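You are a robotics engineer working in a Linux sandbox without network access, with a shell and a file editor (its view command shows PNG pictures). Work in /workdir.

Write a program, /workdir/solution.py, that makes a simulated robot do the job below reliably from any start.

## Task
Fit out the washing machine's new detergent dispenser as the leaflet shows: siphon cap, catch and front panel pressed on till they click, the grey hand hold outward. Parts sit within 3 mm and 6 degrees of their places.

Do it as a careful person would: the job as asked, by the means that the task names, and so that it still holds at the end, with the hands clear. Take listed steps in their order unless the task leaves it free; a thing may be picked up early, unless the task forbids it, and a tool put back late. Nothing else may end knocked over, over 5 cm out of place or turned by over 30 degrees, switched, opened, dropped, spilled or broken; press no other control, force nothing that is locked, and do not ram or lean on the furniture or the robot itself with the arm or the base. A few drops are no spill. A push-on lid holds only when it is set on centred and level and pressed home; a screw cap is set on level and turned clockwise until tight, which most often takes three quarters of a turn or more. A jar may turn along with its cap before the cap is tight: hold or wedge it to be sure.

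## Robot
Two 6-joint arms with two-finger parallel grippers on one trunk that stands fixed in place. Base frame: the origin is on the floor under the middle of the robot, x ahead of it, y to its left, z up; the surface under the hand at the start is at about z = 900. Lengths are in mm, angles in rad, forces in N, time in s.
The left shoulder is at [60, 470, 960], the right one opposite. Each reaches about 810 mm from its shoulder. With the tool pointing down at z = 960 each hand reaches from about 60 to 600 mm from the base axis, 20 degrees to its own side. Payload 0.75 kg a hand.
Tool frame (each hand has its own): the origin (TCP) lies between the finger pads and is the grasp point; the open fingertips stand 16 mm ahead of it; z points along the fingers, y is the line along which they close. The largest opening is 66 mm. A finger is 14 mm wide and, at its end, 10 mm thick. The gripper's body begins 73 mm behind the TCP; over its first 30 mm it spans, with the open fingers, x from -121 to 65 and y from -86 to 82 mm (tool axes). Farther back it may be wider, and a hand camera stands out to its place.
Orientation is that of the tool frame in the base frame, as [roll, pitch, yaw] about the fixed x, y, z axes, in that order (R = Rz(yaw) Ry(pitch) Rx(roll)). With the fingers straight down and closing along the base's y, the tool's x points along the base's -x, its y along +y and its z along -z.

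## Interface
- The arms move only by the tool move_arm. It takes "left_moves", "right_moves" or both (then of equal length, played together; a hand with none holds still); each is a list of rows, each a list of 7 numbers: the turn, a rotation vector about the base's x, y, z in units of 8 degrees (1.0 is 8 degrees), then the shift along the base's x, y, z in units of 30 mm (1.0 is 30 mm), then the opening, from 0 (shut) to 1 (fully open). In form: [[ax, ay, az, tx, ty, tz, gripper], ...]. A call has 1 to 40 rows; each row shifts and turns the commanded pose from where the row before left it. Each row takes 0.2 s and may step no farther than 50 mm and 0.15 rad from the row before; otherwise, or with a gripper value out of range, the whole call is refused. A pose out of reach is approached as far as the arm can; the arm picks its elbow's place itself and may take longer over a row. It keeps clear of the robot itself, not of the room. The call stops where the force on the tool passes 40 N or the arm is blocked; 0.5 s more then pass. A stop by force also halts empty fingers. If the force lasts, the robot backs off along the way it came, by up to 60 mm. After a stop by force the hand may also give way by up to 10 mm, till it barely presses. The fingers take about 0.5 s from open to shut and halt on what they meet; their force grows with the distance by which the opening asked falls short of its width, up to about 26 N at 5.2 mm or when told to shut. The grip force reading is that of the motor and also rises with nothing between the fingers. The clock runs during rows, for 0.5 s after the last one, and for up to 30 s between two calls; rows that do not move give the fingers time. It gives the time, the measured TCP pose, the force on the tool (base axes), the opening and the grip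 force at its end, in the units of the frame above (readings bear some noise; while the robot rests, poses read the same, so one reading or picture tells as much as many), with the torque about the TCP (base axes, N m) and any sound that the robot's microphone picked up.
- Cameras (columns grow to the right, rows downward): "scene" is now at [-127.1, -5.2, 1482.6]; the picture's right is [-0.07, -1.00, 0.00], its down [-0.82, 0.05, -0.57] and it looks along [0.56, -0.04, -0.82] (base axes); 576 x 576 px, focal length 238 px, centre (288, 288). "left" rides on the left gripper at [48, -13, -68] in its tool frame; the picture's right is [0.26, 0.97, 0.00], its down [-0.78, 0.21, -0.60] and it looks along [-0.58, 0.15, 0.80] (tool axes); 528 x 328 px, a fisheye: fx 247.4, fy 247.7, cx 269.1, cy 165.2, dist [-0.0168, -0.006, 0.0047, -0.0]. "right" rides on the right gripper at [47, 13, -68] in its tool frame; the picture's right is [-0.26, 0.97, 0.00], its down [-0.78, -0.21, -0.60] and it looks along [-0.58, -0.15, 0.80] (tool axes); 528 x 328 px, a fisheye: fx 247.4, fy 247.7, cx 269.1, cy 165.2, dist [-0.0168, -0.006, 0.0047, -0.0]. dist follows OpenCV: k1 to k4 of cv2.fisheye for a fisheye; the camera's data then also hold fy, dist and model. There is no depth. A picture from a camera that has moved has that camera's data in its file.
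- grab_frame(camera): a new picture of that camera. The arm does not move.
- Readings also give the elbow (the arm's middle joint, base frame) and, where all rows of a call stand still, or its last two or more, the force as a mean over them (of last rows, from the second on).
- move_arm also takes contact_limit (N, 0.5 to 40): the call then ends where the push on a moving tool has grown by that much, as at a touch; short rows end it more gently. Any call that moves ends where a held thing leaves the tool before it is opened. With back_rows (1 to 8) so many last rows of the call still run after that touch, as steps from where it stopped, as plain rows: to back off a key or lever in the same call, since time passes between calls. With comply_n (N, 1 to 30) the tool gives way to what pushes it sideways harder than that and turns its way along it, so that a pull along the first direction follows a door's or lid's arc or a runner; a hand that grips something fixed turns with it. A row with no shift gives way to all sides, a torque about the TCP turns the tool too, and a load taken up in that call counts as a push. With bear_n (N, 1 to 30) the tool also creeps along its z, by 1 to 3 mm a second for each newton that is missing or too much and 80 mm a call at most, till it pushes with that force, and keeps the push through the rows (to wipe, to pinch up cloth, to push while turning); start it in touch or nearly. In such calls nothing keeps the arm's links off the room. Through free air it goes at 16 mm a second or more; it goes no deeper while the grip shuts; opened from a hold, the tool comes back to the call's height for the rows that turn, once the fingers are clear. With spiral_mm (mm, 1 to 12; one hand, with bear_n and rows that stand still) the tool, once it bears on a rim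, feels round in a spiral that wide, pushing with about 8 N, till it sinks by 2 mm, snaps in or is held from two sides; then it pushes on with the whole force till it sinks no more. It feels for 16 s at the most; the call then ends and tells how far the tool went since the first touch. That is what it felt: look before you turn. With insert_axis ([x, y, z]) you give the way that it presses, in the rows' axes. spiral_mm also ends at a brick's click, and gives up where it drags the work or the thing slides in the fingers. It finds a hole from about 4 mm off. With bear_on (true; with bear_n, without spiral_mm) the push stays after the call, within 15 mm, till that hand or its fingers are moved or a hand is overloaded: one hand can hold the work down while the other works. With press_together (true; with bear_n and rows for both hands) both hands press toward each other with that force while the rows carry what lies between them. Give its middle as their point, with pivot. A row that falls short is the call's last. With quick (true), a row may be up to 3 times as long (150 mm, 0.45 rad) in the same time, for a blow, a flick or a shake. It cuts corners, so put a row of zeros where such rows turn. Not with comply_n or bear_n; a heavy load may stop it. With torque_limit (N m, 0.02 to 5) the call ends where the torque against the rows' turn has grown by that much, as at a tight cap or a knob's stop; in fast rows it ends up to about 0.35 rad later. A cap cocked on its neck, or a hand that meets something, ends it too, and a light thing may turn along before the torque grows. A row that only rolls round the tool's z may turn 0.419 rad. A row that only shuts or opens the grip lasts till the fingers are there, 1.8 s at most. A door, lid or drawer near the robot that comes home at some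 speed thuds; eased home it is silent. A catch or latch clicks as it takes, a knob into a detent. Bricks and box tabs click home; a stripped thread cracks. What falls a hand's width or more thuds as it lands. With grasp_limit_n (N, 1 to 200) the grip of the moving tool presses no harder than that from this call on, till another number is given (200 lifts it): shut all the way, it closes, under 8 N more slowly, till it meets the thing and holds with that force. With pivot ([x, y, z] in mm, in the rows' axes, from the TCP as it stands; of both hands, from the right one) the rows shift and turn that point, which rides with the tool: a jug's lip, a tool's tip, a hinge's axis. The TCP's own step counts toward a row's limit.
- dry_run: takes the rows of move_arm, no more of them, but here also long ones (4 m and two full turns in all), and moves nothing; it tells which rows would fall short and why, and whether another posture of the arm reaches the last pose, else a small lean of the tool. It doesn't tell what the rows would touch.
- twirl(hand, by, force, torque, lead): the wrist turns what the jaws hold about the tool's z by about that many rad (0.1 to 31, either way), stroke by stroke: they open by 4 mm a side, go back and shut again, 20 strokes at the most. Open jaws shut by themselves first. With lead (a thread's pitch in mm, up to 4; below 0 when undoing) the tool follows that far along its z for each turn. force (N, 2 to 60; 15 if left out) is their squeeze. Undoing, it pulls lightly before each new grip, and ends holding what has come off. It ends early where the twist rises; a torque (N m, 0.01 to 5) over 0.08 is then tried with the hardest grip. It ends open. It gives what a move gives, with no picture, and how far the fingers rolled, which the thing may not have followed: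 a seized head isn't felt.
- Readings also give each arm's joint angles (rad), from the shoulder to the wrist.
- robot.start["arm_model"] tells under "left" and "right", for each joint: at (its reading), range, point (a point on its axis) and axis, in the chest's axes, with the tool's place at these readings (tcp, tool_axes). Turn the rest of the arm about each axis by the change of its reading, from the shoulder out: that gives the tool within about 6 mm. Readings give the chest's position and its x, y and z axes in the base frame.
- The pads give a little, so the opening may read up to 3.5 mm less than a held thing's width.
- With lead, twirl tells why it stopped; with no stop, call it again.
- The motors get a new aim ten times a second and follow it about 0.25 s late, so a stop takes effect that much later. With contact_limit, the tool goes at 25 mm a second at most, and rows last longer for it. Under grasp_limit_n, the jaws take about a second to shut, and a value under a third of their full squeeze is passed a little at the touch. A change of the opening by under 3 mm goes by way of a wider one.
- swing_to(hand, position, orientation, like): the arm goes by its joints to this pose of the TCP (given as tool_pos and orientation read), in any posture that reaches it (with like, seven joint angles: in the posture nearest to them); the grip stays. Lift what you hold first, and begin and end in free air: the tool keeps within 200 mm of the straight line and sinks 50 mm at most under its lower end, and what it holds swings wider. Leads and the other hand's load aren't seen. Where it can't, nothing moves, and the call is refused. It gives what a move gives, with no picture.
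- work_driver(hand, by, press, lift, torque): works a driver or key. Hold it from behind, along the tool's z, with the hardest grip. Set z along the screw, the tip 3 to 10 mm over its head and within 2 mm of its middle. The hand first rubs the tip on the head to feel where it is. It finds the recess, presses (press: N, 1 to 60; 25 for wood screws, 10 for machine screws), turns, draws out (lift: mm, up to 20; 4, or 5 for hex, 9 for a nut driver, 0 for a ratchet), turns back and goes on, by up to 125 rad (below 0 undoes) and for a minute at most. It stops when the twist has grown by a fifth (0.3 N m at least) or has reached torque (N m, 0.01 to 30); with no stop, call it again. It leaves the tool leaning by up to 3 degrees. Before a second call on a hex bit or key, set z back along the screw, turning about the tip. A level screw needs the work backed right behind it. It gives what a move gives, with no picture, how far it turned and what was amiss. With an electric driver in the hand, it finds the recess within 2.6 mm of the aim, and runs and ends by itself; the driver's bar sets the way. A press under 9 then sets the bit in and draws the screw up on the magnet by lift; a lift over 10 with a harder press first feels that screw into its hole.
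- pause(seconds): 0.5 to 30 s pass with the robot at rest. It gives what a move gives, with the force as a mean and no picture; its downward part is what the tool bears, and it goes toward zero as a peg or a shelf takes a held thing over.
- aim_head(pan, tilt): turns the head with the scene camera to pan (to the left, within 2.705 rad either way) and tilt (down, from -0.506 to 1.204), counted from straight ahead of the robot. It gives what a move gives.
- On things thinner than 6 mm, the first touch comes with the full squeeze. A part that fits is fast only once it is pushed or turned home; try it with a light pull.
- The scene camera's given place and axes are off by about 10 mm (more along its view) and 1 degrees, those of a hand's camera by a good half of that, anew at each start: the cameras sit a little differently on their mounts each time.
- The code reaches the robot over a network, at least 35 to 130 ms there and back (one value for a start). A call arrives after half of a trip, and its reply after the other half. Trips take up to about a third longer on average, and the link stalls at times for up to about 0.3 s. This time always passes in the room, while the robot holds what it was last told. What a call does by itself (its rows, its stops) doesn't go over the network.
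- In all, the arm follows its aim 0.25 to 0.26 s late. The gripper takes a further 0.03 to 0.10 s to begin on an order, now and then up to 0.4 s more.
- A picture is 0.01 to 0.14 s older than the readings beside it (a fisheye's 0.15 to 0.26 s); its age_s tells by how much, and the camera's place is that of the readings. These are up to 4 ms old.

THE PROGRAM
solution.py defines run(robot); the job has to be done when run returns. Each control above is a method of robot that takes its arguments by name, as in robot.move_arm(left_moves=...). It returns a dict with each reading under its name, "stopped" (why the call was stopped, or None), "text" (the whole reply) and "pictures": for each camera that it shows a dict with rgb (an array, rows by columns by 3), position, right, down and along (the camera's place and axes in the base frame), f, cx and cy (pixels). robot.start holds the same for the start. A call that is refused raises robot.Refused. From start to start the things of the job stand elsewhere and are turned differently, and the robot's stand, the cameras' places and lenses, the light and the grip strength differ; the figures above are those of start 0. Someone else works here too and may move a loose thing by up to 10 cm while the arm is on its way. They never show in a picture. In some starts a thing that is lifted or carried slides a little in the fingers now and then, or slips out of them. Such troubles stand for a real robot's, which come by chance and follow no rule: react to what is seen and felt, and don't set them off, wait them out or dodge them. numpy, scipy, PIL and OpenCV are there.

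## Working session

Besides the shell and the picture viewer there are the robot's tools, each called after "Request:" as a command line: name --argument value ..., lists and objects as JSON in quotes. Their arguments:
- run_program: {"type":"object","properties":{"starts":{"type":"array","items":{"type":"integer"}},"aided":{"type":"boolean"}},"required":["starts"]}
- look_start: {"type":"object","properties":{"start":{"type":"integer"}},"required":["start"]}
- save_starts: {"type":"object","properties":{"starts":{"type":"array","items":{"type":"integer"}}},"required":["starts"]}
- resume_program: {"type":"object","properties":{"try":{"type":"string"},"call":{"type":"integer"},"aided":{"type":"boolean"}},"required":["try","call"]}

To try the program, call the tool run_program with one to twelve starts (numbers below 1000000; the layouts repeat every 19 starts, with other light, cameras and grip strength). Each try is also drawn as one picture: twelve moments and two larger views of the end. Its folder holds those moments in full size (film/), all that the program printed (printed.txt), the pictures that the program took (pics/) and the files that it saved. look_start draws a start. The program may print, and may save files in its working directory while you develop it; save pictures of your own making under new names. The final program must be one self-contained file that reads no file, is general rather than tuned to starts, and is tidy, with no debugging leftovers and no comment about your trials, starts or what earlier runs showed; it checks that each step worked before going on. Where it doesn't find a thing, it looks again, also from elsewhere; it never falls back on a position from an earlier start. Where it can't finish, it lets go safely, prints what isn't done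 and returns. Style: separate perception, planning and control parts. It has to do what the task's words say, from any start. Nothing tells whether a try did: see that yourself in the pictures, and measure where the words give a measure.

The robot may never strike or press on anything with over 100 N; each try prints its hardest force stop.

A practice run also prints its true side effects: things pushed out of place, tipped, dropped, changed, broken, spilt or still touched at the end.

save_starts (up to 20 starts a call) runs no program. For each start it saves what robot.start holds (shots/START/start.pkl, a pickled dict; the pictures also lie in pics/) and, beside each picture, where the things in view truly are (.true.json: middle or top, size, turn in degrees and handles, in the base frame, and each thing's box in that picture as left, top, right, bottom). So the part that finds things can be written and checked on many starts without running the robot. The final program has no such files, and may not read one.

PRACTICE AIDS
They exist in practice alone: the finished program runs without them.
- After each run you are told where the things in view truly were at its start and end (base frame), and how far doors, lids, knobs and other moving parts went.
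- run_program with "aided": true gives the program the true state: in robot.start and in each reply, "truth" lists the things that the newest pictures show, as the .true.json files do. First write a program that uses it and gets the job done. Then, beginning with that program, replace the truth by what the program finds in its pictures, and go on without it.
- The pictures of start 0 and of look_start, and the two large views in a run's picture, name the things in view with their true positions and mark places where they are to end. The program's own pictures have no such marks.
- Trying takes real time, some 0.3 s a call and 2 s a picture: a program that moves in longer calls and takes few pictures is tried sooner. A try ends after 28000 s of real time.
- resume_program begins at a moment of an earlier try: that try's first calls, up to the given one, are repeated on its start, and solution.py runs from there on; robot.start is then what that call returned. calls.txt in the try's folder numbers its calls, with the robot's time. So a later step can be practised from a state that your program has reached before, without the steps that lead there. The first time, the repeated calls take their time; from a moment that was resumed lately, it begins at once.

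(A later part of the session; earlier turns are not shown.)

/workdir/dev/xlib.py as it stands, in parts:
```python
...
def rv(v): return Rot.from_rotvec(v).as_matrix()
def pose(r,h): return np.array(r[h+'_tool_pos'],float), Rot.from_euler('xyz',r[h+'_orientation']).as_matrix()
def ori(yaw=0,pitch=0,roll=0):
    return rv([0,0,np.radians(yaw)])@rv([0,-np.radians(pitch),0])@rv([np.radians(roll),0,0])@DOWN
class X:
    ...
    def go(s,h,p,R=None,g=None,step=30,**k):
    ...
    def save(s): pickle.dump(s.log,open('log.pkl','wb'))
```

View /workdir/view/a.png

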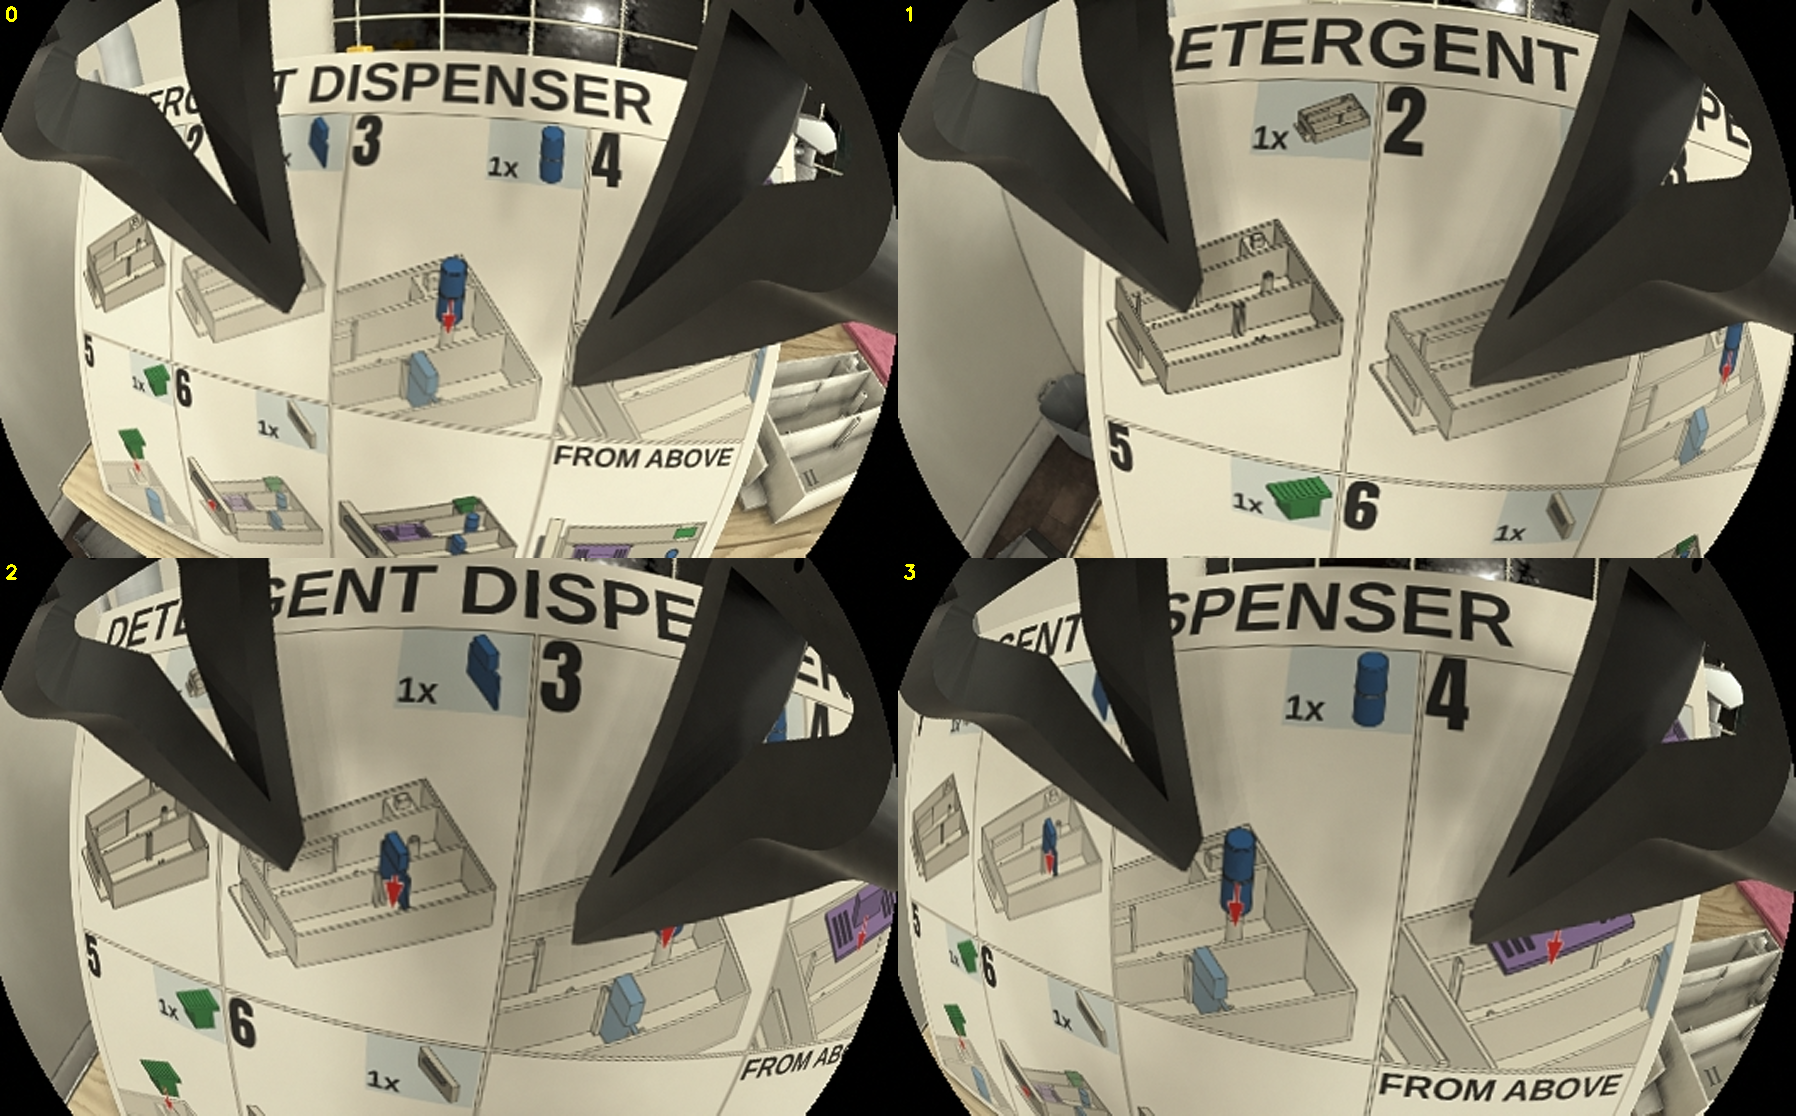

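View /workdir/view/b.png

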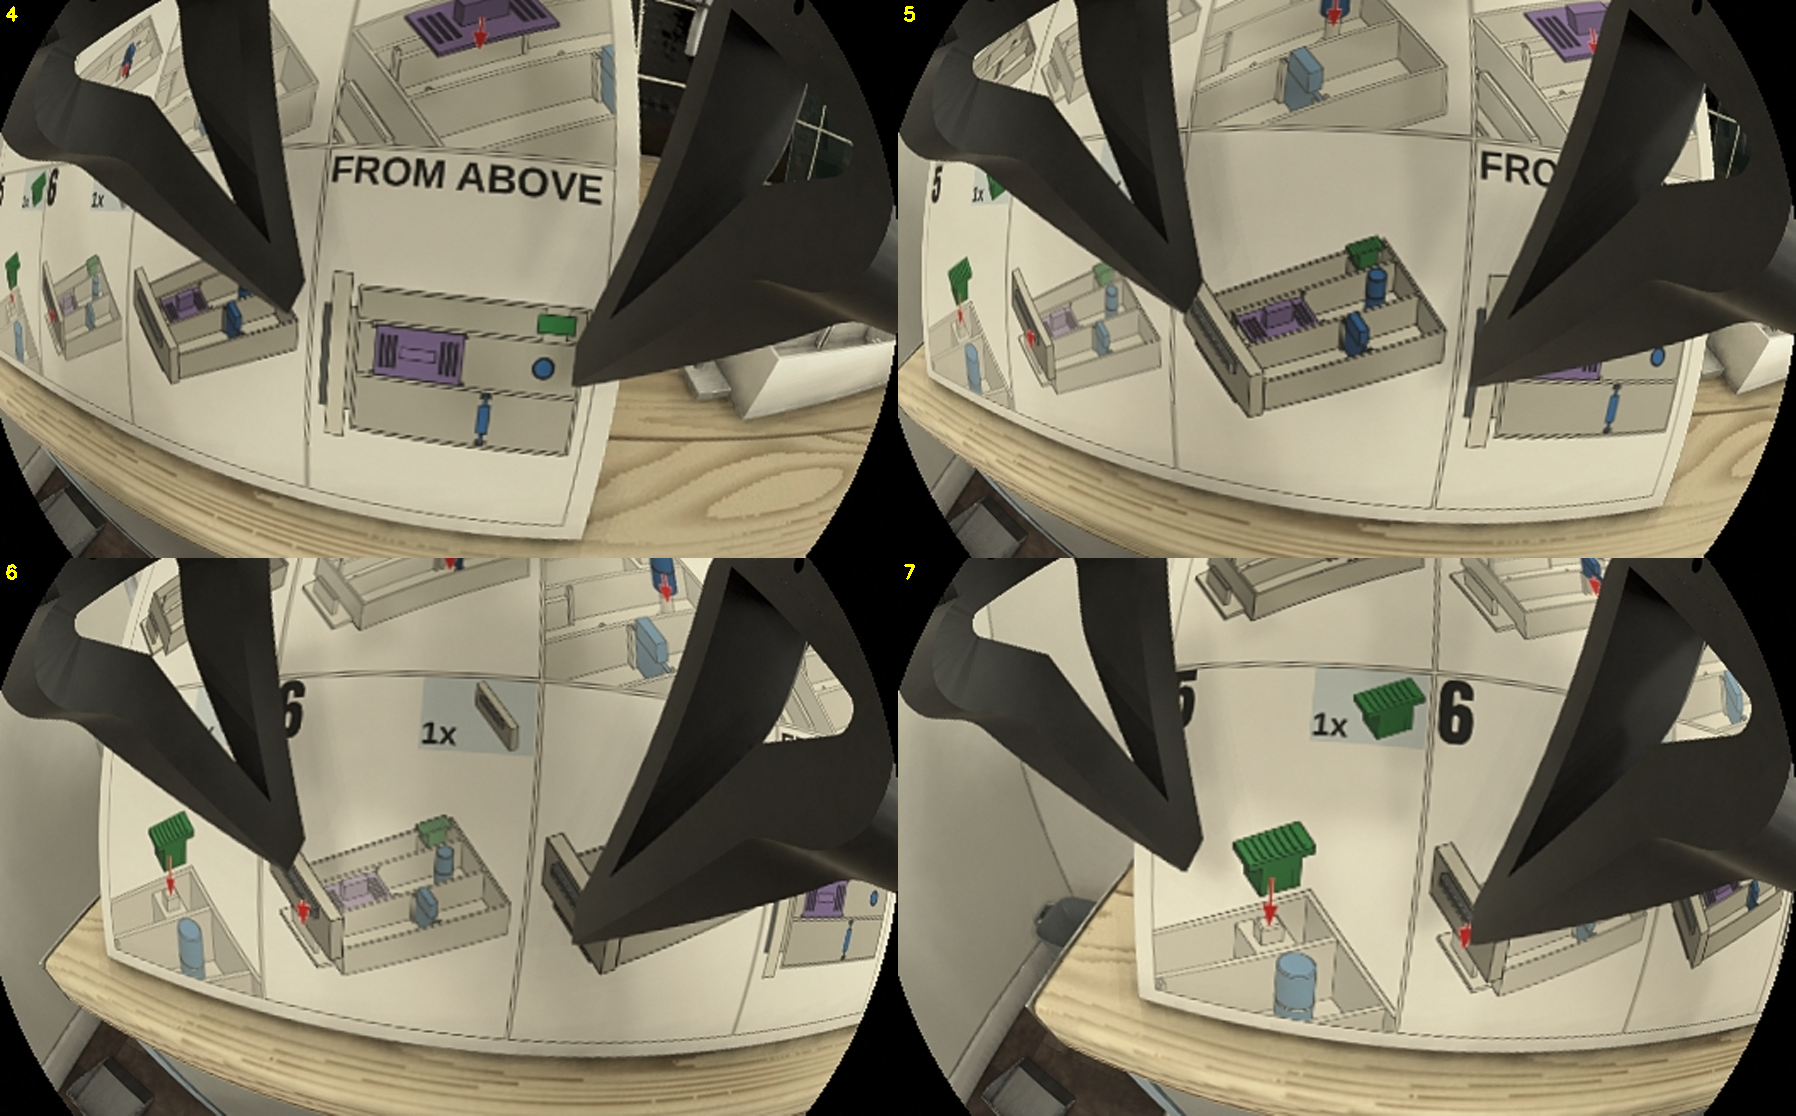

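View /workdir/view/c.png

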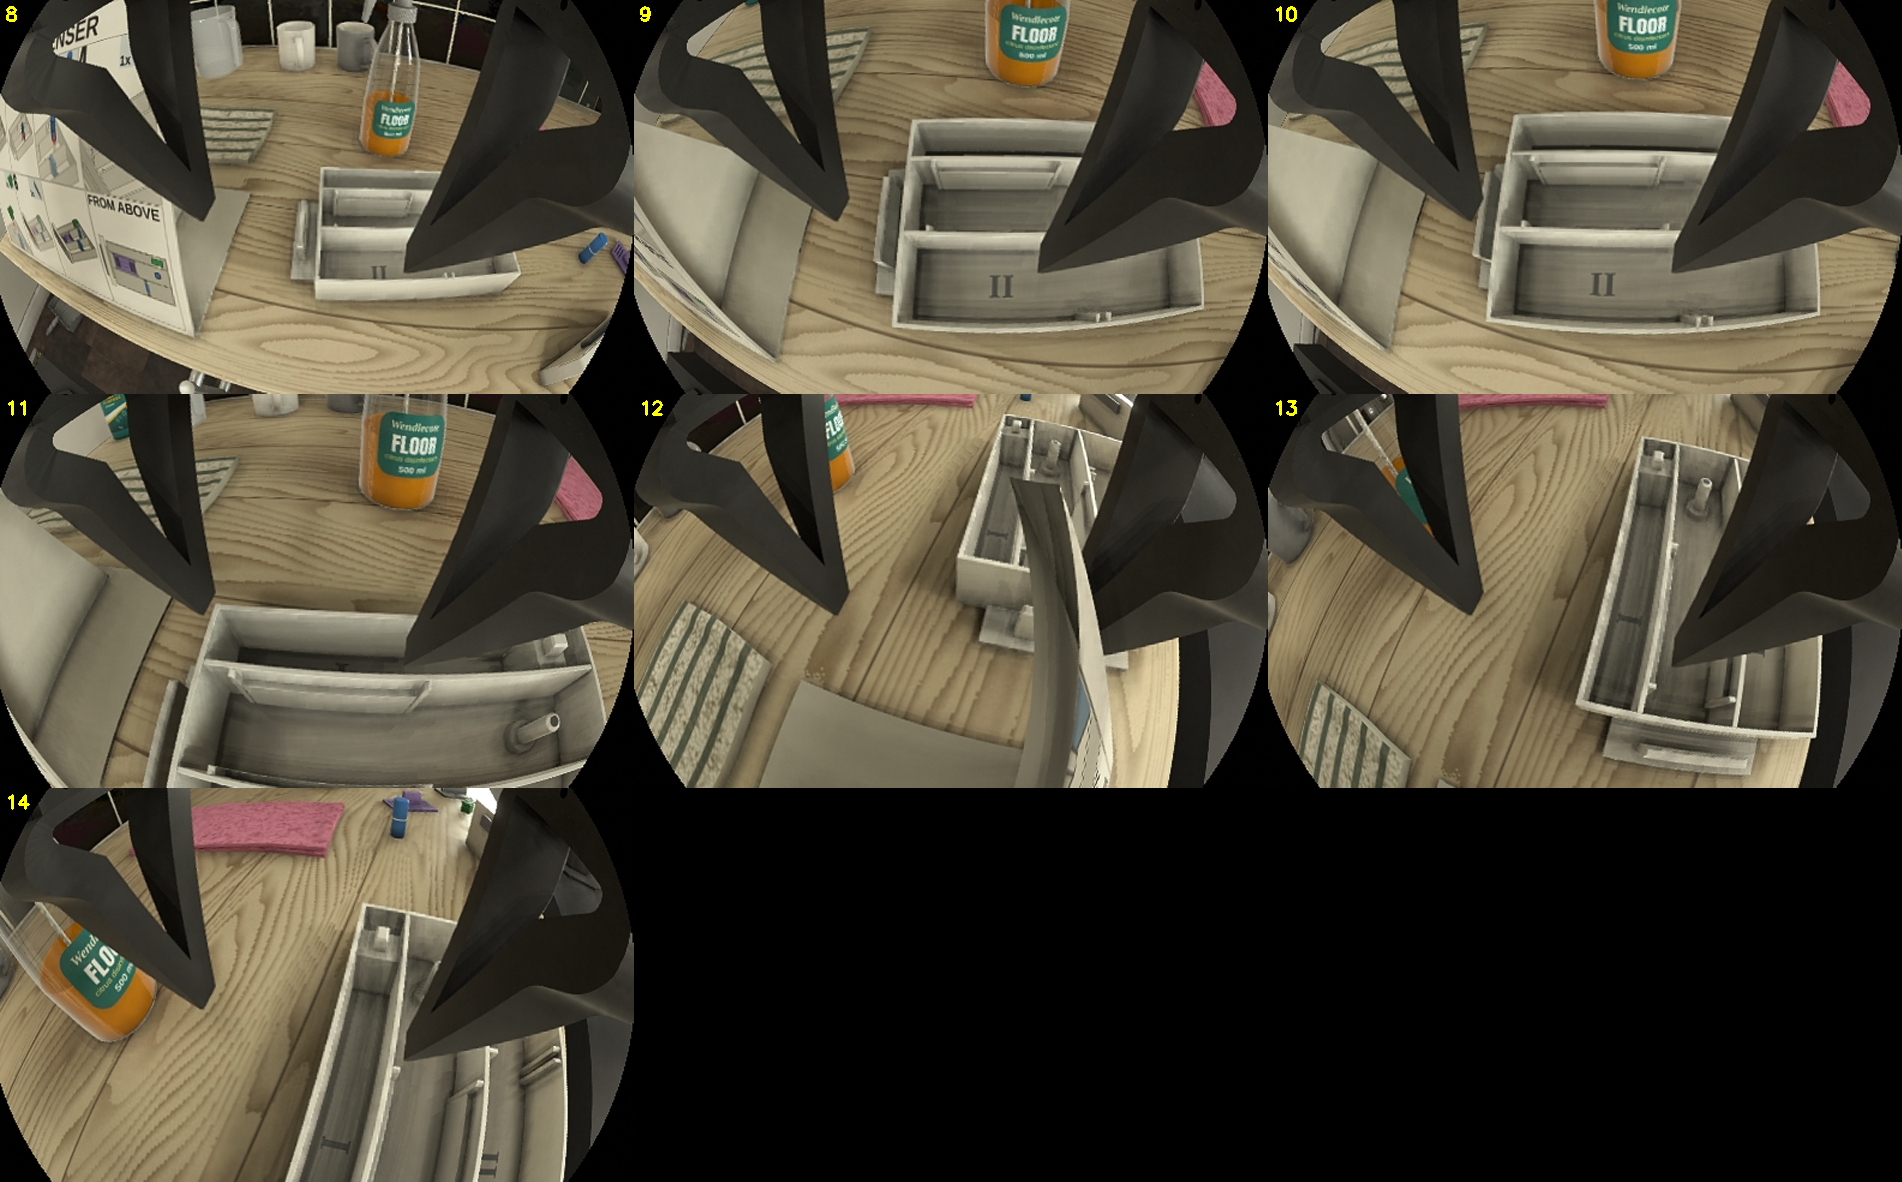

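```bash
cd /workdir; cat >> dev/xlib.py <<'E'
SIDE={'left':-1.,'right':1.}
LIM=np.array([[-3.054,3.054],[-1.815,1.2217],[0.035,3.106],[-3.054,3.054],[-1.832,2.199],[-3.054,3.054]])
def Rz(a): return rv([0,0,a])
def Ry(a): return rv([0,a,0])
def fk(h,q):
    s=SIDE[h]; S=np.array([60,-470*s,960.])
    R0=Rz(s*q[0]); E=S+R0@Ry(q[1])@[60,0,300]; R3=R0@Ry(q[1]+q[2]); W=E+R3@[0,0,300]
    R=R3@Rz(s*q[3])@Ry(q[4])@Rz(s*q[5]); return W+R@[0,0,200],R,E,W
def ik(h,p,R):
    s=SIDE[h]; S=np.array([60,-470*s,960.]); w=np.array(p)-R[:,2]*200-S
    az=np.arctan2(w[1],w[0]); r=np.hypot(w[0],w[1]); d=np.linalg.norm(w); a=np.hypot(60,300); b=300
    c=(d*d-a*a-b*b)/(2*a*b)
    if abs(c)>1: return None
    e=np.arccos(c); up=np.arctan2(r,w[2])-np.arctan2(b*np.sin(e),a+b*np.cos(e))
    q1=up-np.arctan2(60,300); q2=up+e-q1
    M=(Rz(az)@Ry(q1+q2)).T@R
    q4=np.arccos(np.clip(M[2,2],-1,1)); q3=np.arctan2(M[1,2],M[0,2]); q5=np.arctan2(M[2,1],-M[2,0])
    return np.array([s*az,q1,q2,s*q3,q4,s*q5])
def ok(h,p,R,m=0.05):
    q=ik(h,p,R)
    return q is not None and (q>LIM[:,0]+m).all() and (q<LIM[:,1]-m).all() and q[2]>0.35
def truth(r,name):
    for t in r['truth']:
        if name in t['name'] : return t
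E
python3 - <<'E'
import sys; sys.path.insert(0,'/workdir/dev')
from xlib import *
L=pickle.load(open('/workdir/runs/003_start0/log.pkl','rb'))
for r in L:
  for h in ('left',):
    q=np.delete(r['last'][h+'_joint angles'],2); p,R=pose(r['last'],h)
    P,RR,E,W=fk(h,q); c=r['pictures']['left']
    print((P-p).round(1),np.degrees(Rot.from_matrix(RR@R.T).as_rotvec()).round(1),(ik(h,p,R)-q).round(3), (R.T@(c['position']-p)).round(1), (R.T@c['along']).round(3))
for s in range(19):
    d=pickle.load(open(f'/workdir/shots/{s}/start.pkl','rb'))
    for h in('left','right'):
        c=d['pictures'][h]; p,R=pose(d,h)
        print(s,h,c['f'],c['fy'],c['cx'],c['cy'],c['dist'],(R.T@(c['position']-p)).round(1), (R.T@c['along']).round(3),(R.T@c['right']).round(3))
E
```

```text
[0.5 0.  0.2] [ 0.   0.1 -0. ] [-0.    -0.003  0.003  0.    -0.002  0.   ] [ 48.4 -13.1 -68.1] [-0.577  0.153  0.802]
[ 0.2  0.3 -0.1] [-0.   0.1 -0.1] [ 0.    -0.002  0.002 -0.    -0.001  0.001] [ 47.6 -12.4 -68.4] [-0.577  0.152  0.802]
[ 0.1  0.2 -0.2] [ 0.1  0.1 -0. ] [-0.001 -0.001  0.001  0.002 -0.001 -0.   ] [ 47.7 -13.6 -68.3] [-0.576  0.153  0.803]
[0.5 0.2 0.2] [ 0.   0.1 -0. ] [ 0.001 -0.002  0.003 -0.001 -0.002  0.002] [ 47.8 -13.6 -68.6] [-0.577  0.152  0.803]
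[ 0.1 -0.5 -0.1] [-0.   0.1 -0.1] [ 0.    -0.002  0.002 -0.003 -0.001  0.003] [ 48.  -13.6 -68.4] [-0.576  0.151  0.803]
[0.7 0.  0.3] [-0.  0. -0.] [ 0.001 -0.003  0.003 -0.001 -0.     0.002] [ 47.5 -12.5 -68.3] [-0.576  0.153  0.803]
[0.6 0.  0.1] [-0.  0. -0.] [-0.001 -0.002  0.002  0.    -0.    -0.   ] [ 47.6 -12.3 -68.3] [-0.575  0.154  0.803]
[ 0.   0.2 -0.2] [-0.   0.1 -0. ] [-0.    -0.001  0.     0.001 -0.     0.   ] [ 47.7 -13.1 -68.2] [-0.577  0.152  0.803]
[ 0.2 -0.2 -0.5] [0.1 0.1 0. ] [-0.    -0.003  0.002  0.    -0.002 -0.001] [ 47.8 -14.  -68.1] [-0.576  0.154  0.803]
[ 0.  -0.1  0. ] [-0.  -0.  -0.1] [-0.    -0.001  0.002  0.    -0.001  0.002] [ 47.6 -13.2 -68. ] [-0.574  0.153  0.804]
[ 0.2  0.2 -0.8] [-0.  0. -0.] [ 0.001  0.005 -0.013  0.001  0.008  0.003] [ 47.7 -13.3 -67.2] [-0.577  0.153  0.802]
[ 0.1 -0.3 -0.5] [ 0.   0.1 -0.1] [-0.    -0.002  0.001 -0.    -0.001  0.001] [ 48.4 -12.9 -67.5] [-0.58   0.152  0.8  ]
[ 0.3  0.6 -0.4] [0.2 0.  0. ] [ 0.    -0.001  0.     0.003 -0.001 -0.001] [ 46.9 -13.2 -68. ] [-0.576  0.151  0.803]
[ 0.5 -0.2 -0.5] [ 0. -0.  0.] [ 0.    -0.002  0.002  0.001  0.    -0.   ] [ 46.6 -13.1 -68.8] [-0.575  0.152  0.804]
[ 0.4 -0.1 -0.3] [ 0.1 -0.1 -0.1] [-0.001 -0.002  0.002  0.003 -0.001  0.001] [ 46.7 -13.2 -68.2] [-0.577  0.152  0.803]
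0 left 247.4 247.7 269.1 165.2 [-0.0168 -0.006   0.0047 -0.    ] [ 48.  -13.5 -68.1] [-0.577  0.152  0.803] [0.255 0.967 0.001]
0 right 247.4 247.7 269.1 165.2 [-0.0168 -0.006   0.0047 -0.    ] [ 46.8  13.3 -68.1] [-0.577 -0.154  0.802] [-0.256  0.967  0.001]
1 left 247.4 247.7 269.1 165.2 [-0.0168 -0.006   0.0047 -0.    ] [ 48.1 -13.5 -68.5] [-0.576  0.152  0.803] [0.257 0.966 0.002]
1 right 247.4 247.7 269.1 165.2 [-0.0168 -0.006   0.0047 -0.    ] [ 46.7  12.9 -68.1] [-0.576 -0.153  0.803] [-0.255  0.967  0.002]
2 left 247.4 247.7 269.1 165.2 [-0.0168 -0.006   0.0047 -0.    ] [ 48.  -11.9 -68.4] [-0.576  0.154  0.803] [ 0.255  0.967 -0.002]
2 right 247.4 247.7 269.1 165.2 [-0.0168 -0.006   0.0047 -0.    ] [ 47.4  11.9 -68.3] [-0.576 -0.152  0.803] [-0.256  0.967 -0.001]
3 left 247.4 247.7 269.1 165.2 [-0.0168 -0.006   0.0047 -0.    ] [ 48.  -11.8 -68.3] [-0.576  0.151  0.803] [0.254 0.967 0.001]
3 right 247.4 247.7 269.1 165.2 [-0.0168 -0.006   0.0047 -0.    ] [ 47.   11.9 -68. ] [-0.575 -0.153  0.803] [-0.258  0.966 -0.001]
4 left 247.4 247.7 269.1 165.2 [-0.0168 -0.006   0.0047 -0.    ] [ 48.4 -12.4 -68.3] [-0.576  0.152  0.803] [0.256 0.967 0.001]
4 right 247.4 247.7 269.1 165.2 [-0.0168 -0.006   0.0047 -0.    ] [ 46.9  12.2 -68. ] [-0.577 -0.152  0.803] [-0.255  0.967 -0.   ]
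5 left 247.4 247.7 269.1 165.2 [-0.0168 -0.006   0.0047 -0.    ] [ 48.4 -11.2 -68.7] [-0.577  0.152  0.803] [0.256 0.967 0.   ]
5 right 247.4 247.7 269.1 165.2 [-0.0168 -0.006   0.0047 -0.    ] [ 47.3  11.3 -68.4] [-0.576 -0.153  0.803] [-0.256  0.967  0.001]
6 left 247.4 247.7 269.1 165.2 [-0.0168 -0.006   0.0047 -0.    ] [ 46.6 -12.8 -68.4] [-0.577  0.153  0.802] [ 0.255  0.967 -0.001]
6 right 247.4 247.7 269.1 165.2 [-0.0168 -0.006   0.0047 -0.    ] [ 48.3  12.8 -68.5] [-0.577 -0.151  0.803] [-0.256  0.967 -0.001]
7 left 247.4 247.7 269.1 165.2 [-0.0168 -0.006   0.0047 -0.    ] [ 48.1 -13.2 -68.3] [-0.578  0.152  0.802] [0.256 0.967 0.001]
7 right 247.4 247.7 269.1 165.2 [-0.0168 -0.006   0.0047 -0.    ] [ 46.7  13.1 -68.2] [-0.577 -0.154  0.802] [-0.256  0.967  0.001]
8 left 247.4 247.7 269.1 165.2 [-0.0168 -0.006   0.0047 -0.    ] [ 48.5 -12.4 -68.3] [-0.576  0.152  0.803] [ 0.255  0.967 -0.   ]
8 right 247.4 247.7 269.1 165.2 [-0.0168 -0.006   0.0047 -0.    ] [ 46.9  11.7 -68.1] [-0.575 -0.152  0.804] [-0.255  0.967  0.   ]
9 left 247.4 247.7 269.1 165.2 [-0.0168 -0.006   0.0047 -0.    ] [ 47.7 -11.4 -68.5] [-0.578  0.152  0.802] [0.255 0.967 0.001]
9 right 247.4 247.7 269.1 165.2 [-0.0168 -0.006   0.0047 -0.    ] [ 47.6  11.5 -68.2] [-0.578 -0.153  0.801] [-0.255  0.967  0.   ]
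10 left 247.4 247.7 269.1 165.2 [-0.0168 -0.006   0.0047 -0.    ] [ 47.6 -11.9 -68.5] [-0.577  0.153  0.802] [ 0.255  0.967 -0.001]
10 right 247.4 247.7 269.1 165.2 [-0.0168 -0.006   0.0047 -0.    ] [ 47.7  11.7 -68.2] [-0.577 -0.153  0.802] [-0.257  0.966 -0.001]
11 left 247.4 247.7 269.1 165.2 [-0.0168 -0.006   0.0047 -0.    ] [ 46.7 -12.6 -68.5] [-0.578  0.155  0.801] [ 0.256  0.967 -0.002]
11 right 247.4 247.7 269.1 165.2 [-0.0168 -0.006   0.0047 -0.    ] [ 48.4  12.9 -68. ] [-0.578 -0.152  0.802] [-0.256  0.967 -0.001]
12 left 247.4 247.7 269.1 165.2 [-0.0168 -0.006   0.0047 -0.    ] [ 47.2 -13.3 -68.1] [-0.576  0.152  0.803] [0.256 0.967 0.001]
12 right 247.4 247.7 269.1 165.2 [-0.0168 -0.006   0.0047 -0.    ] [ 46.8  13.1 -68.2] [-0.576 -0.153  0.803] [-0.256  0.967  0.001]
13 left 247.4 247.7 269.1 165.2 [-0.0168 -0.006   0.0047 -0.    ] [ 47.  -12.5 -68. ] [-0.578  0.152  0.802] [0.255 0.967 0.   ]
13 right 247.4 247.7 269.1 165.2 [-0.0168 -0.006   0.0047 -0.    ] [ 47.8  13.  -68.4] [-0.577 -0.153  0.802] [-0.256  0.967  0.001]
14 left 247.4 247.7 269.1 165.2 [-0.0168 -0.006   0.0047 -0.    ] [ 47.3 -13.4 -68.5] [-0.577  0.151  0.803] [0.254 0.967 0.001]
14 right 247.4 247.7 269.1 165.2 [-0.0168 -0.006   0.0047 -0.    ] [ 48.2  13.3 -68.1] [-0.577 -0.154  0.802] [-0.257  0.966  0.   ]
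15 left 247.4 247.7 269.1 165.2 [-0.0168 -0.006   0.0047 -0.    ] [ 47.5 -13.5 -68.2] [-0.576  0.153  0.803] [ 0.256  0.967 -0.001]
15 right 247.4 247.7 269.1 165.2 [-0.0168 -0.006   0.0047 -0.    ] [ 47.6  13.5 -68. ] [-0.578 -0.152  0.802] [-0.256  0.967 -0.001]
16 left 247.4 247.7 269.1 165.2 [-0.0168 -0.006   0.0047 -0.    ] [ 47.2 -11.9 -68.4] [-0.578  0.152  0.802] [0.255 0.967 0.   ]
16 right 247.4 247.7 269.1 165.2 [-0.0168 -0.006   0.0047 -0.    ] [ 47.8  12.  -67. ] [-0.577 -0.152  0.803] [-0.258  0.966 -0.002]
17 left 247.4 247.7 269.1 165.2 [-0.0168 -0.006   0.0047 -0.    ] [ 48.  -13.7 -68.2] [-0.575  0.152  0.804] [0.257 0.967 0.001]
17 right 247.4 247.7 269.1 165.2 [-0.0168 -0.006   0.0047 -0.    ] [ 46.7  13.4 -68.2] [-0.576 -0.154  0.803] [-0.256  0.967  0.001]
18 left 247.4 247.7 269.1 165.2 [-0.0168 -0.006   0.0047 -0.    ] [ 47.6 -11.4 -68.5] [-0.575  0.151  0.804] [0.255 0.967 0.001]
18 right 247.4 247.7 269.1 165.2 [-0.0168 -0.006   0.0047 -0.    ] [ 47.6  11.5 -68.3] [-0.576 -0.154  0.803] [-0.256  0.967  0.002]
```

```bash
cd /workdir; cat >> dev/xlib.py <<'E'
CAMP={'left':np.array([47.5,-12.5,-68.2]),'right':np.array([47.5,12.5,-68.2])}
def hand_pts():
    P=[[x,y,16] for x in(-7,7) for y in(-43,43,0)]
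    P+=[[x,y,z] for x in(-121,-60,0,65) for y in(-86,0,86) for z in(-73,-110)]
    P+=[[x,y,-55] for x in(30,70) for y in(-30,30)]+[[x,y,-30] for x in(-20,20) for y in(-70,70)]
    return np.array(P,float)
HP=hand_pts()
def boxes_from(T,skip=()):
    B=[]
    for t in T:
        if 'size' in t and not any(k in t['name'] for k in skip):
            B.append((np.array(t['centre']),Rz(np.radians(t['yaw'])),np.array(t['size'])/2))
    return B
def clear(p,R,B,m=20):
    P=p+HP@R.T
    if P[:,2].min()<900+m: return False
    for c,Rb,hs in B:
        d=np.maximum(np.abs((P-c)@Rb)-hs,0)
        if np.linalg.norm(d,axis=1).min()<m: return False
    return True
def view_pose(h,target,az,el,dist,B,m=18,angs=(22,30,12,40)):
    a,e=np.radians([az,el]); d=np.array([np.cos(a)*np.cos(e),np.sin(a)*np.cos(e),-np.sin(e)])
    c=np.array(target)-d*dist
    best=None
    for ang in angs:
      t=np.array([-np.sin(np.radians(ang)),-CAMP[h][1]/100*np.sin(np.radians(ang))*2,np.cos(np.radians(ang))]); t/=np.linalg.norm(t)
      for roll in np.radians([0,20,-20,45,-45,70,-70,90,-90,135,-135,180]):
        R0=Rz(a)@Rot.align_vectors([Rz(-a)@d,[0,1,0]],[t,[0,1,0]],weights=[100,1])[0].as_matrix()
        R=rv(d*roll)@R0; p=c-R@CAMP[h]
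        if ok(h,p,R,0.12) and abs(ik(h,p,R)[3])<1.6 and ik(h,p,R)[4]>0.25 and clear(p,R,B,m): return p,R
def path_ok(h,a,b,B,m=12):
    w=Rot.from_matrix(b[1]@a[1].T).as_rotvec(); q0=ik(h,*a)
    for t in np.linspace(0,1,25):
        p=a[0]+(b[0]-a[0])*t; R=rv(w*t)@a[1]
        if not ok(h,p,R,0.04) or not clear(p,R,B,m): return False
        q=ik(h,p,R)
        if np.abs(q-q0).max()>0.6: return False
        q0=q
    return True
def goto(x,h,b,B,home):
    a=x.cmd[h]
    if path_ok(h,a,b,B): x.go(h,*b); return True
    up=lambda z,k:(z[0]+(home[0]-z[0])*k+[0,0,10],z[1])
    for k in(0.3,0.6,1):
        W=[a,up(a,k),up(b,k),b]
        if all(path_ok(h,W[i],W[i+1],B) for i in range(3)):
            for w in W[1:]: x.go(h,*w)
            return True
    W=[a,up(a,.6),home,up(b,.6),b]
    if all(path_ok(h,W[i],W[i+1],B) for i in range(4)):
        for w in W[1:]: x.go(h,*w)
        return True
    print('no path'); return False
def local(t,p): return np.array([t['centre'][0],t['centre'][1],900.])+Rz(np.radians(t['yaw']))@np.array(p,float)
E
cat dev/xlib.py > solution.py; cat >> solution.py <<'E'
def run(robot):
    x=X(robot); T={t['name']:t for t in robot.start['truth']}
    T['leaflet']=dict(name='leaflet',centre=[410,650,1033],size=[440,210,265],yaw=-90)
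    def snap(h,tag):
        r=x.snap(h,tag); T.update({t['name']:t for t in r['truth']})
    h='left'; home=(np.array([330,230,1110.]),ori(-30,0))
    x.go(h,*home)
    snap(h,'d')
    D='white detergent dispenser'
    V=[((0,0,30),az,el,d) for az,el,d in [(0,80,190),(-45,60,180),(-90,60,180),(0,55,180),(45,55,180),(-130,65,180),(90,65,180)]]
    for pt in [(90,35,40),(85,0,30),(30,-45,40),(-50,5,40),(-108,0,20)]:
        V+=[(pt,az,el,d) for az,el,d in [(0,85,125),(-45,60,125),(45,60,125),(-100,65,125),(100,65,125),(0,45,125),(180,70,130)]]
    for pt,az,el,d in V:
        B=boxes_from(T.values())
        b=view_pose(h,local(T[D],pt),az,el,d,B)
        if b is None: print('none',pt,az,el); continue
        if goto(x,h,b,B,home): snap(h,f'disp {pt} {az} {el}')
    x.save()
    h='right'; home=(np.array([340,-260,1100.]),ori(30,0))
    goto(x,'left',(np.array([250,300,1150.]),ori(-30,0)),boxes_from(T.values()),(np.array([330,230,1110.]),ori(-30,0)))
    for n,z in [('blue liquid flap',40),('green release catch',12),('purple softener cover',12),('blue siphon cap',28),('dispenser front panel',35)]:
        for az,el,d in [(30,85,125),(30,55,125),(-20,50,125),(80,50,125),(130,60,125),(-70,60,125),(30,30,130),(90,30,130)]:
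            B=boxes_from(T.values())
            b=view_pose(h,local(T[n],(0,0,z)),az,el,d*(1.3 if 'panel' in n else 0.92),B)
            if b is None: print('none',n,az,el); continue
            if goto(x,h,b,B,home): snap(h,f'{n} {az} {el}')
    x.save()
E
```

```text
(no output)
```

Request:
run_program --starts '[6]' --aided true

```text
start 6: the program ran to its end; ended at 179 s after 114 calls; force stops 0; side effects: none; picture: runs/004_start6/film.png
truly, at the start (base frame, mm): white detergent dispenser middle [450.0, 274.0, 925.0], turned -2.0 degrees; blue liquid flap middle [420.0, -332.0, 936.0], turned -106.0 degrees; purple softener cover middle [474.0, -198.0, 914.0], turned 85.0 degrees; blue siphon cap middle [431.0, -120.0, 926.0], turned -80.0 degrees; green release catch middle [362.0, -255.0, 911.0], turned -67.0 degrees; dispenser front panel middle [385.0, 56.0, 934.0], turned 125.0 degrees; flap stand middle [420.0, -332.0, 911.0], turned -106.0 degrees; floor spray bottle head middle [639.0, 267.0, 1036.0], turned -78.0 degrees; floor spray bottle trigger middle [632.0, 297.0, 1114.0], turned to -0.0 degrees (shut 0.0, open 20.0); oven mode dial middle [249.0, -260.0, 798.0], turned to 0.0 degrees (shut 0.0, open 270.0); floor spray bottle middle [640.0, 260.0, 1003.0], turned -78.0 degrees; top drawer middle [506.0, 135.0, 772.0], slid to 0.0 (shut 0.0, open 475.0); sponge middle [630.0, -270.0, 916.0]
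truly, at the end (base frame, mm): white detergent dispenser middle [450.0, 274.0, 925.0], turned -2.0 degrees; blue liquid flap middle [420.0, -332.0, 936.0], turned -106.0 degrees; purple softener cover middle [474.0, -198.0, 914.0], turned 85.0 degrees; blue siphon cap middle [431.0, -120.0, 926.0], turned -80.0 degrees; green release catch middle [362.0, -255.0, 911.0], turned -67.0 degrees; dispenser front panel middle [385.0, 56.0, 934.0], turned 125.0 degrees; top drawer middle [506.0, 135.0, 772.0], slid to 0.0 (shut 0.0, open 475.0); microfibre cloth middle [700.0, -30.0, 906.0]; flap stand middle [420.0, -332.0, 911.0], turned -106.0 degrees; oven mode dial middle [249.0, -260.0, 798.0], turned to 0.0 degrees (shut 0.0, open 270.0); sponge middle [630.0, -270.0, 916.0]; floor spray bottle middle [640.0, 260.0, 1003.0], turned -78.0 degrees; floor spray bottle trigger middle [632.0, 297.0, 1114.0], turned to -0.0 degrees (shut 0.0, open 20.0); floor spray bottle head middle [639.0, 267.0, 1036.0], turned -78.0 degrees; leaflet middle [424.0, 623.0, 1033.0], turned -89.0 degrees; second drawer middle [506.0, 135.0, 630.0], slid to 0.0 (shut 0.0, open 475.0)
truly, parts that move: floor spray bottle trigger turns from 0 (shut) to 20 (open) degrees: -0 at the start, -0 to -0 on the way, -0 at the end; oven mode dial turns from 0 (shut) to 270 (open) degrees: 0 at the start, 0 to 0 on the way, 0 at the end; top drawer slides from 0 (shut) to 475 (open) mm: 0 at the start, 0 to 0 on the way, 0 at the end; second drawer slides from 0 (shut) to 475 (open) mm: 0 at the start, 0 to 0 on the way, 0 at the end; oven temperature dial turns from 0 (shut) to 260 (open) degrees: 0 at the start, 0 to 0 on the way, 0 at the end
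3 1.  0.7] F [1.3, 1.1, 5.8] stop None t 132.1 []
right cmd [ 362.7 -242.6  960.9] err [-2.  -4.3  3.4] [-0.7  2.  -0.2] F [-13.5, -7.1, -3.3] stop None t 134.2 []
right cmd [ 349.1 -253.  1054.4] err [-0.7 -0.8 -8.4] [-1.4  3.3  0.6] F [-0.8, 1.2, -8.6] stop None t 135.9 []
right cmd [ 340. -260. 1100.] err [ 1.3 -1.1 -1. ] [0.4 1.3 0.3] F [-4.2, -3.7, -7.8] stop None t 139.4 []
right cmd [ 346.8 -262.6 1054.4] err [-0.7 -3.1  4.8] [-0.6 -0.7  0.4] F [-5.7, -7.8, -3.2] stop None t 142.8 []
right cmd [ 357.1 -266.4  960.9] err [-1.5 -0.8  8.1] [-0.2 -0.8  0.3] F [1.3, 2.5, 5.7] stop None t 144.1 []
right cmd [ 334.3 -251.6  958.2] err [ 0.  -2.   1.1] [-0.3  1.4  0.6] F [6.9, 11.4, 0.4] stop None t 148.6 []
right cmd [ 359.  -275.2  962. ] err [-3.3 -1.4  4.5] [-0.   1.4  0.7] F [-12.3, -0.9, -1.7] stop None t 151.0 []
none purple softener cover 30 85
none purple softener cover 30 55
none purple softener cover -20 50
none purple softener cover 80 50
none purple softener cover 130 60
none purple softener cover -70 60
none purple softener cover 30 30
none purple softener cover 90 30
none blue siphon cap 30 85
none blue siphon cap 30 55
none blue siphon cap -20 50
none blue siphon cap 80 50
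none blue siphon cap 130 60
none blue siphon cap -70 60
none blue siphon cap 30 30
none blue siphon cap 90 30
right cmd [ 353.3 -270.6 1013.4] err [ 0.1 -4.  -6.6] [-0.2  2.8  0.7] F [0.4, -0.3, -8.7] stop None t 153.0 []
right cmd [ 370.7  -54.2 1050.4] err [ 2.  -4.9  0.3] [-0.9 -0.9 -0.4] F [-13.7, -13.9, -7.5] stop None t 158.2 []
right cmd [ 383.9   34.  1014.9] err [ 1.4 -5.3 -0.2] [-0.9 -0.5 -0.5] F [-17.8, -22.9, -9.2] stop None t 159.5 []
right cmd [ 360.5   36.1 1011.7] err [  2.7  -1.2 -19.9] [-1.4  1.7 -0.3] F [19.2, 31.4, 8.4] stop None t 162.8 []
no path
right cmd [ 383.3   18.  1008.7] err [-0.1 -2.7 -1.2] [-0.4  1.6  0.1] F [-18.5, -22.0, -8.4] stop None t 165.1 []
right cmd [ 392.8   22.3 1010.4] err [  1.8   0.1 -19.9] [-3.7  2.  -0. ] F [18.3, 25.2, 6.4] stop None t 169.0 []
none dispenser front panel -70 60
right cmd [ 377.   -62.4 1047.2] err [  3.    0.5 -11.8] [-3.1  1.8  0.1] F [13.8, 15.9, 5.7] stop None t 170.5 []
right cmd [ 336.   -66.2 1046.2] err [-0.2 -4.6 -2.3] [-0.5  0.7  1. ] F [-3.1, -9.9, -4.9] stop None t 175.5 []
right cmd [ 334.3   16.9 1008.9] err [-0.6 -6.7  1.3] [-0.1  0.7  0.8] F [-4.1, -16.0, -3.2] stop None t 176.9 []
right cmd [390.  -10.2 994.6] err [-2.3 -4.7  1.2] [-0.5  1.3  0.4] F [-14.9, -13.5, -3.8] stop None t 179.3 []
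```

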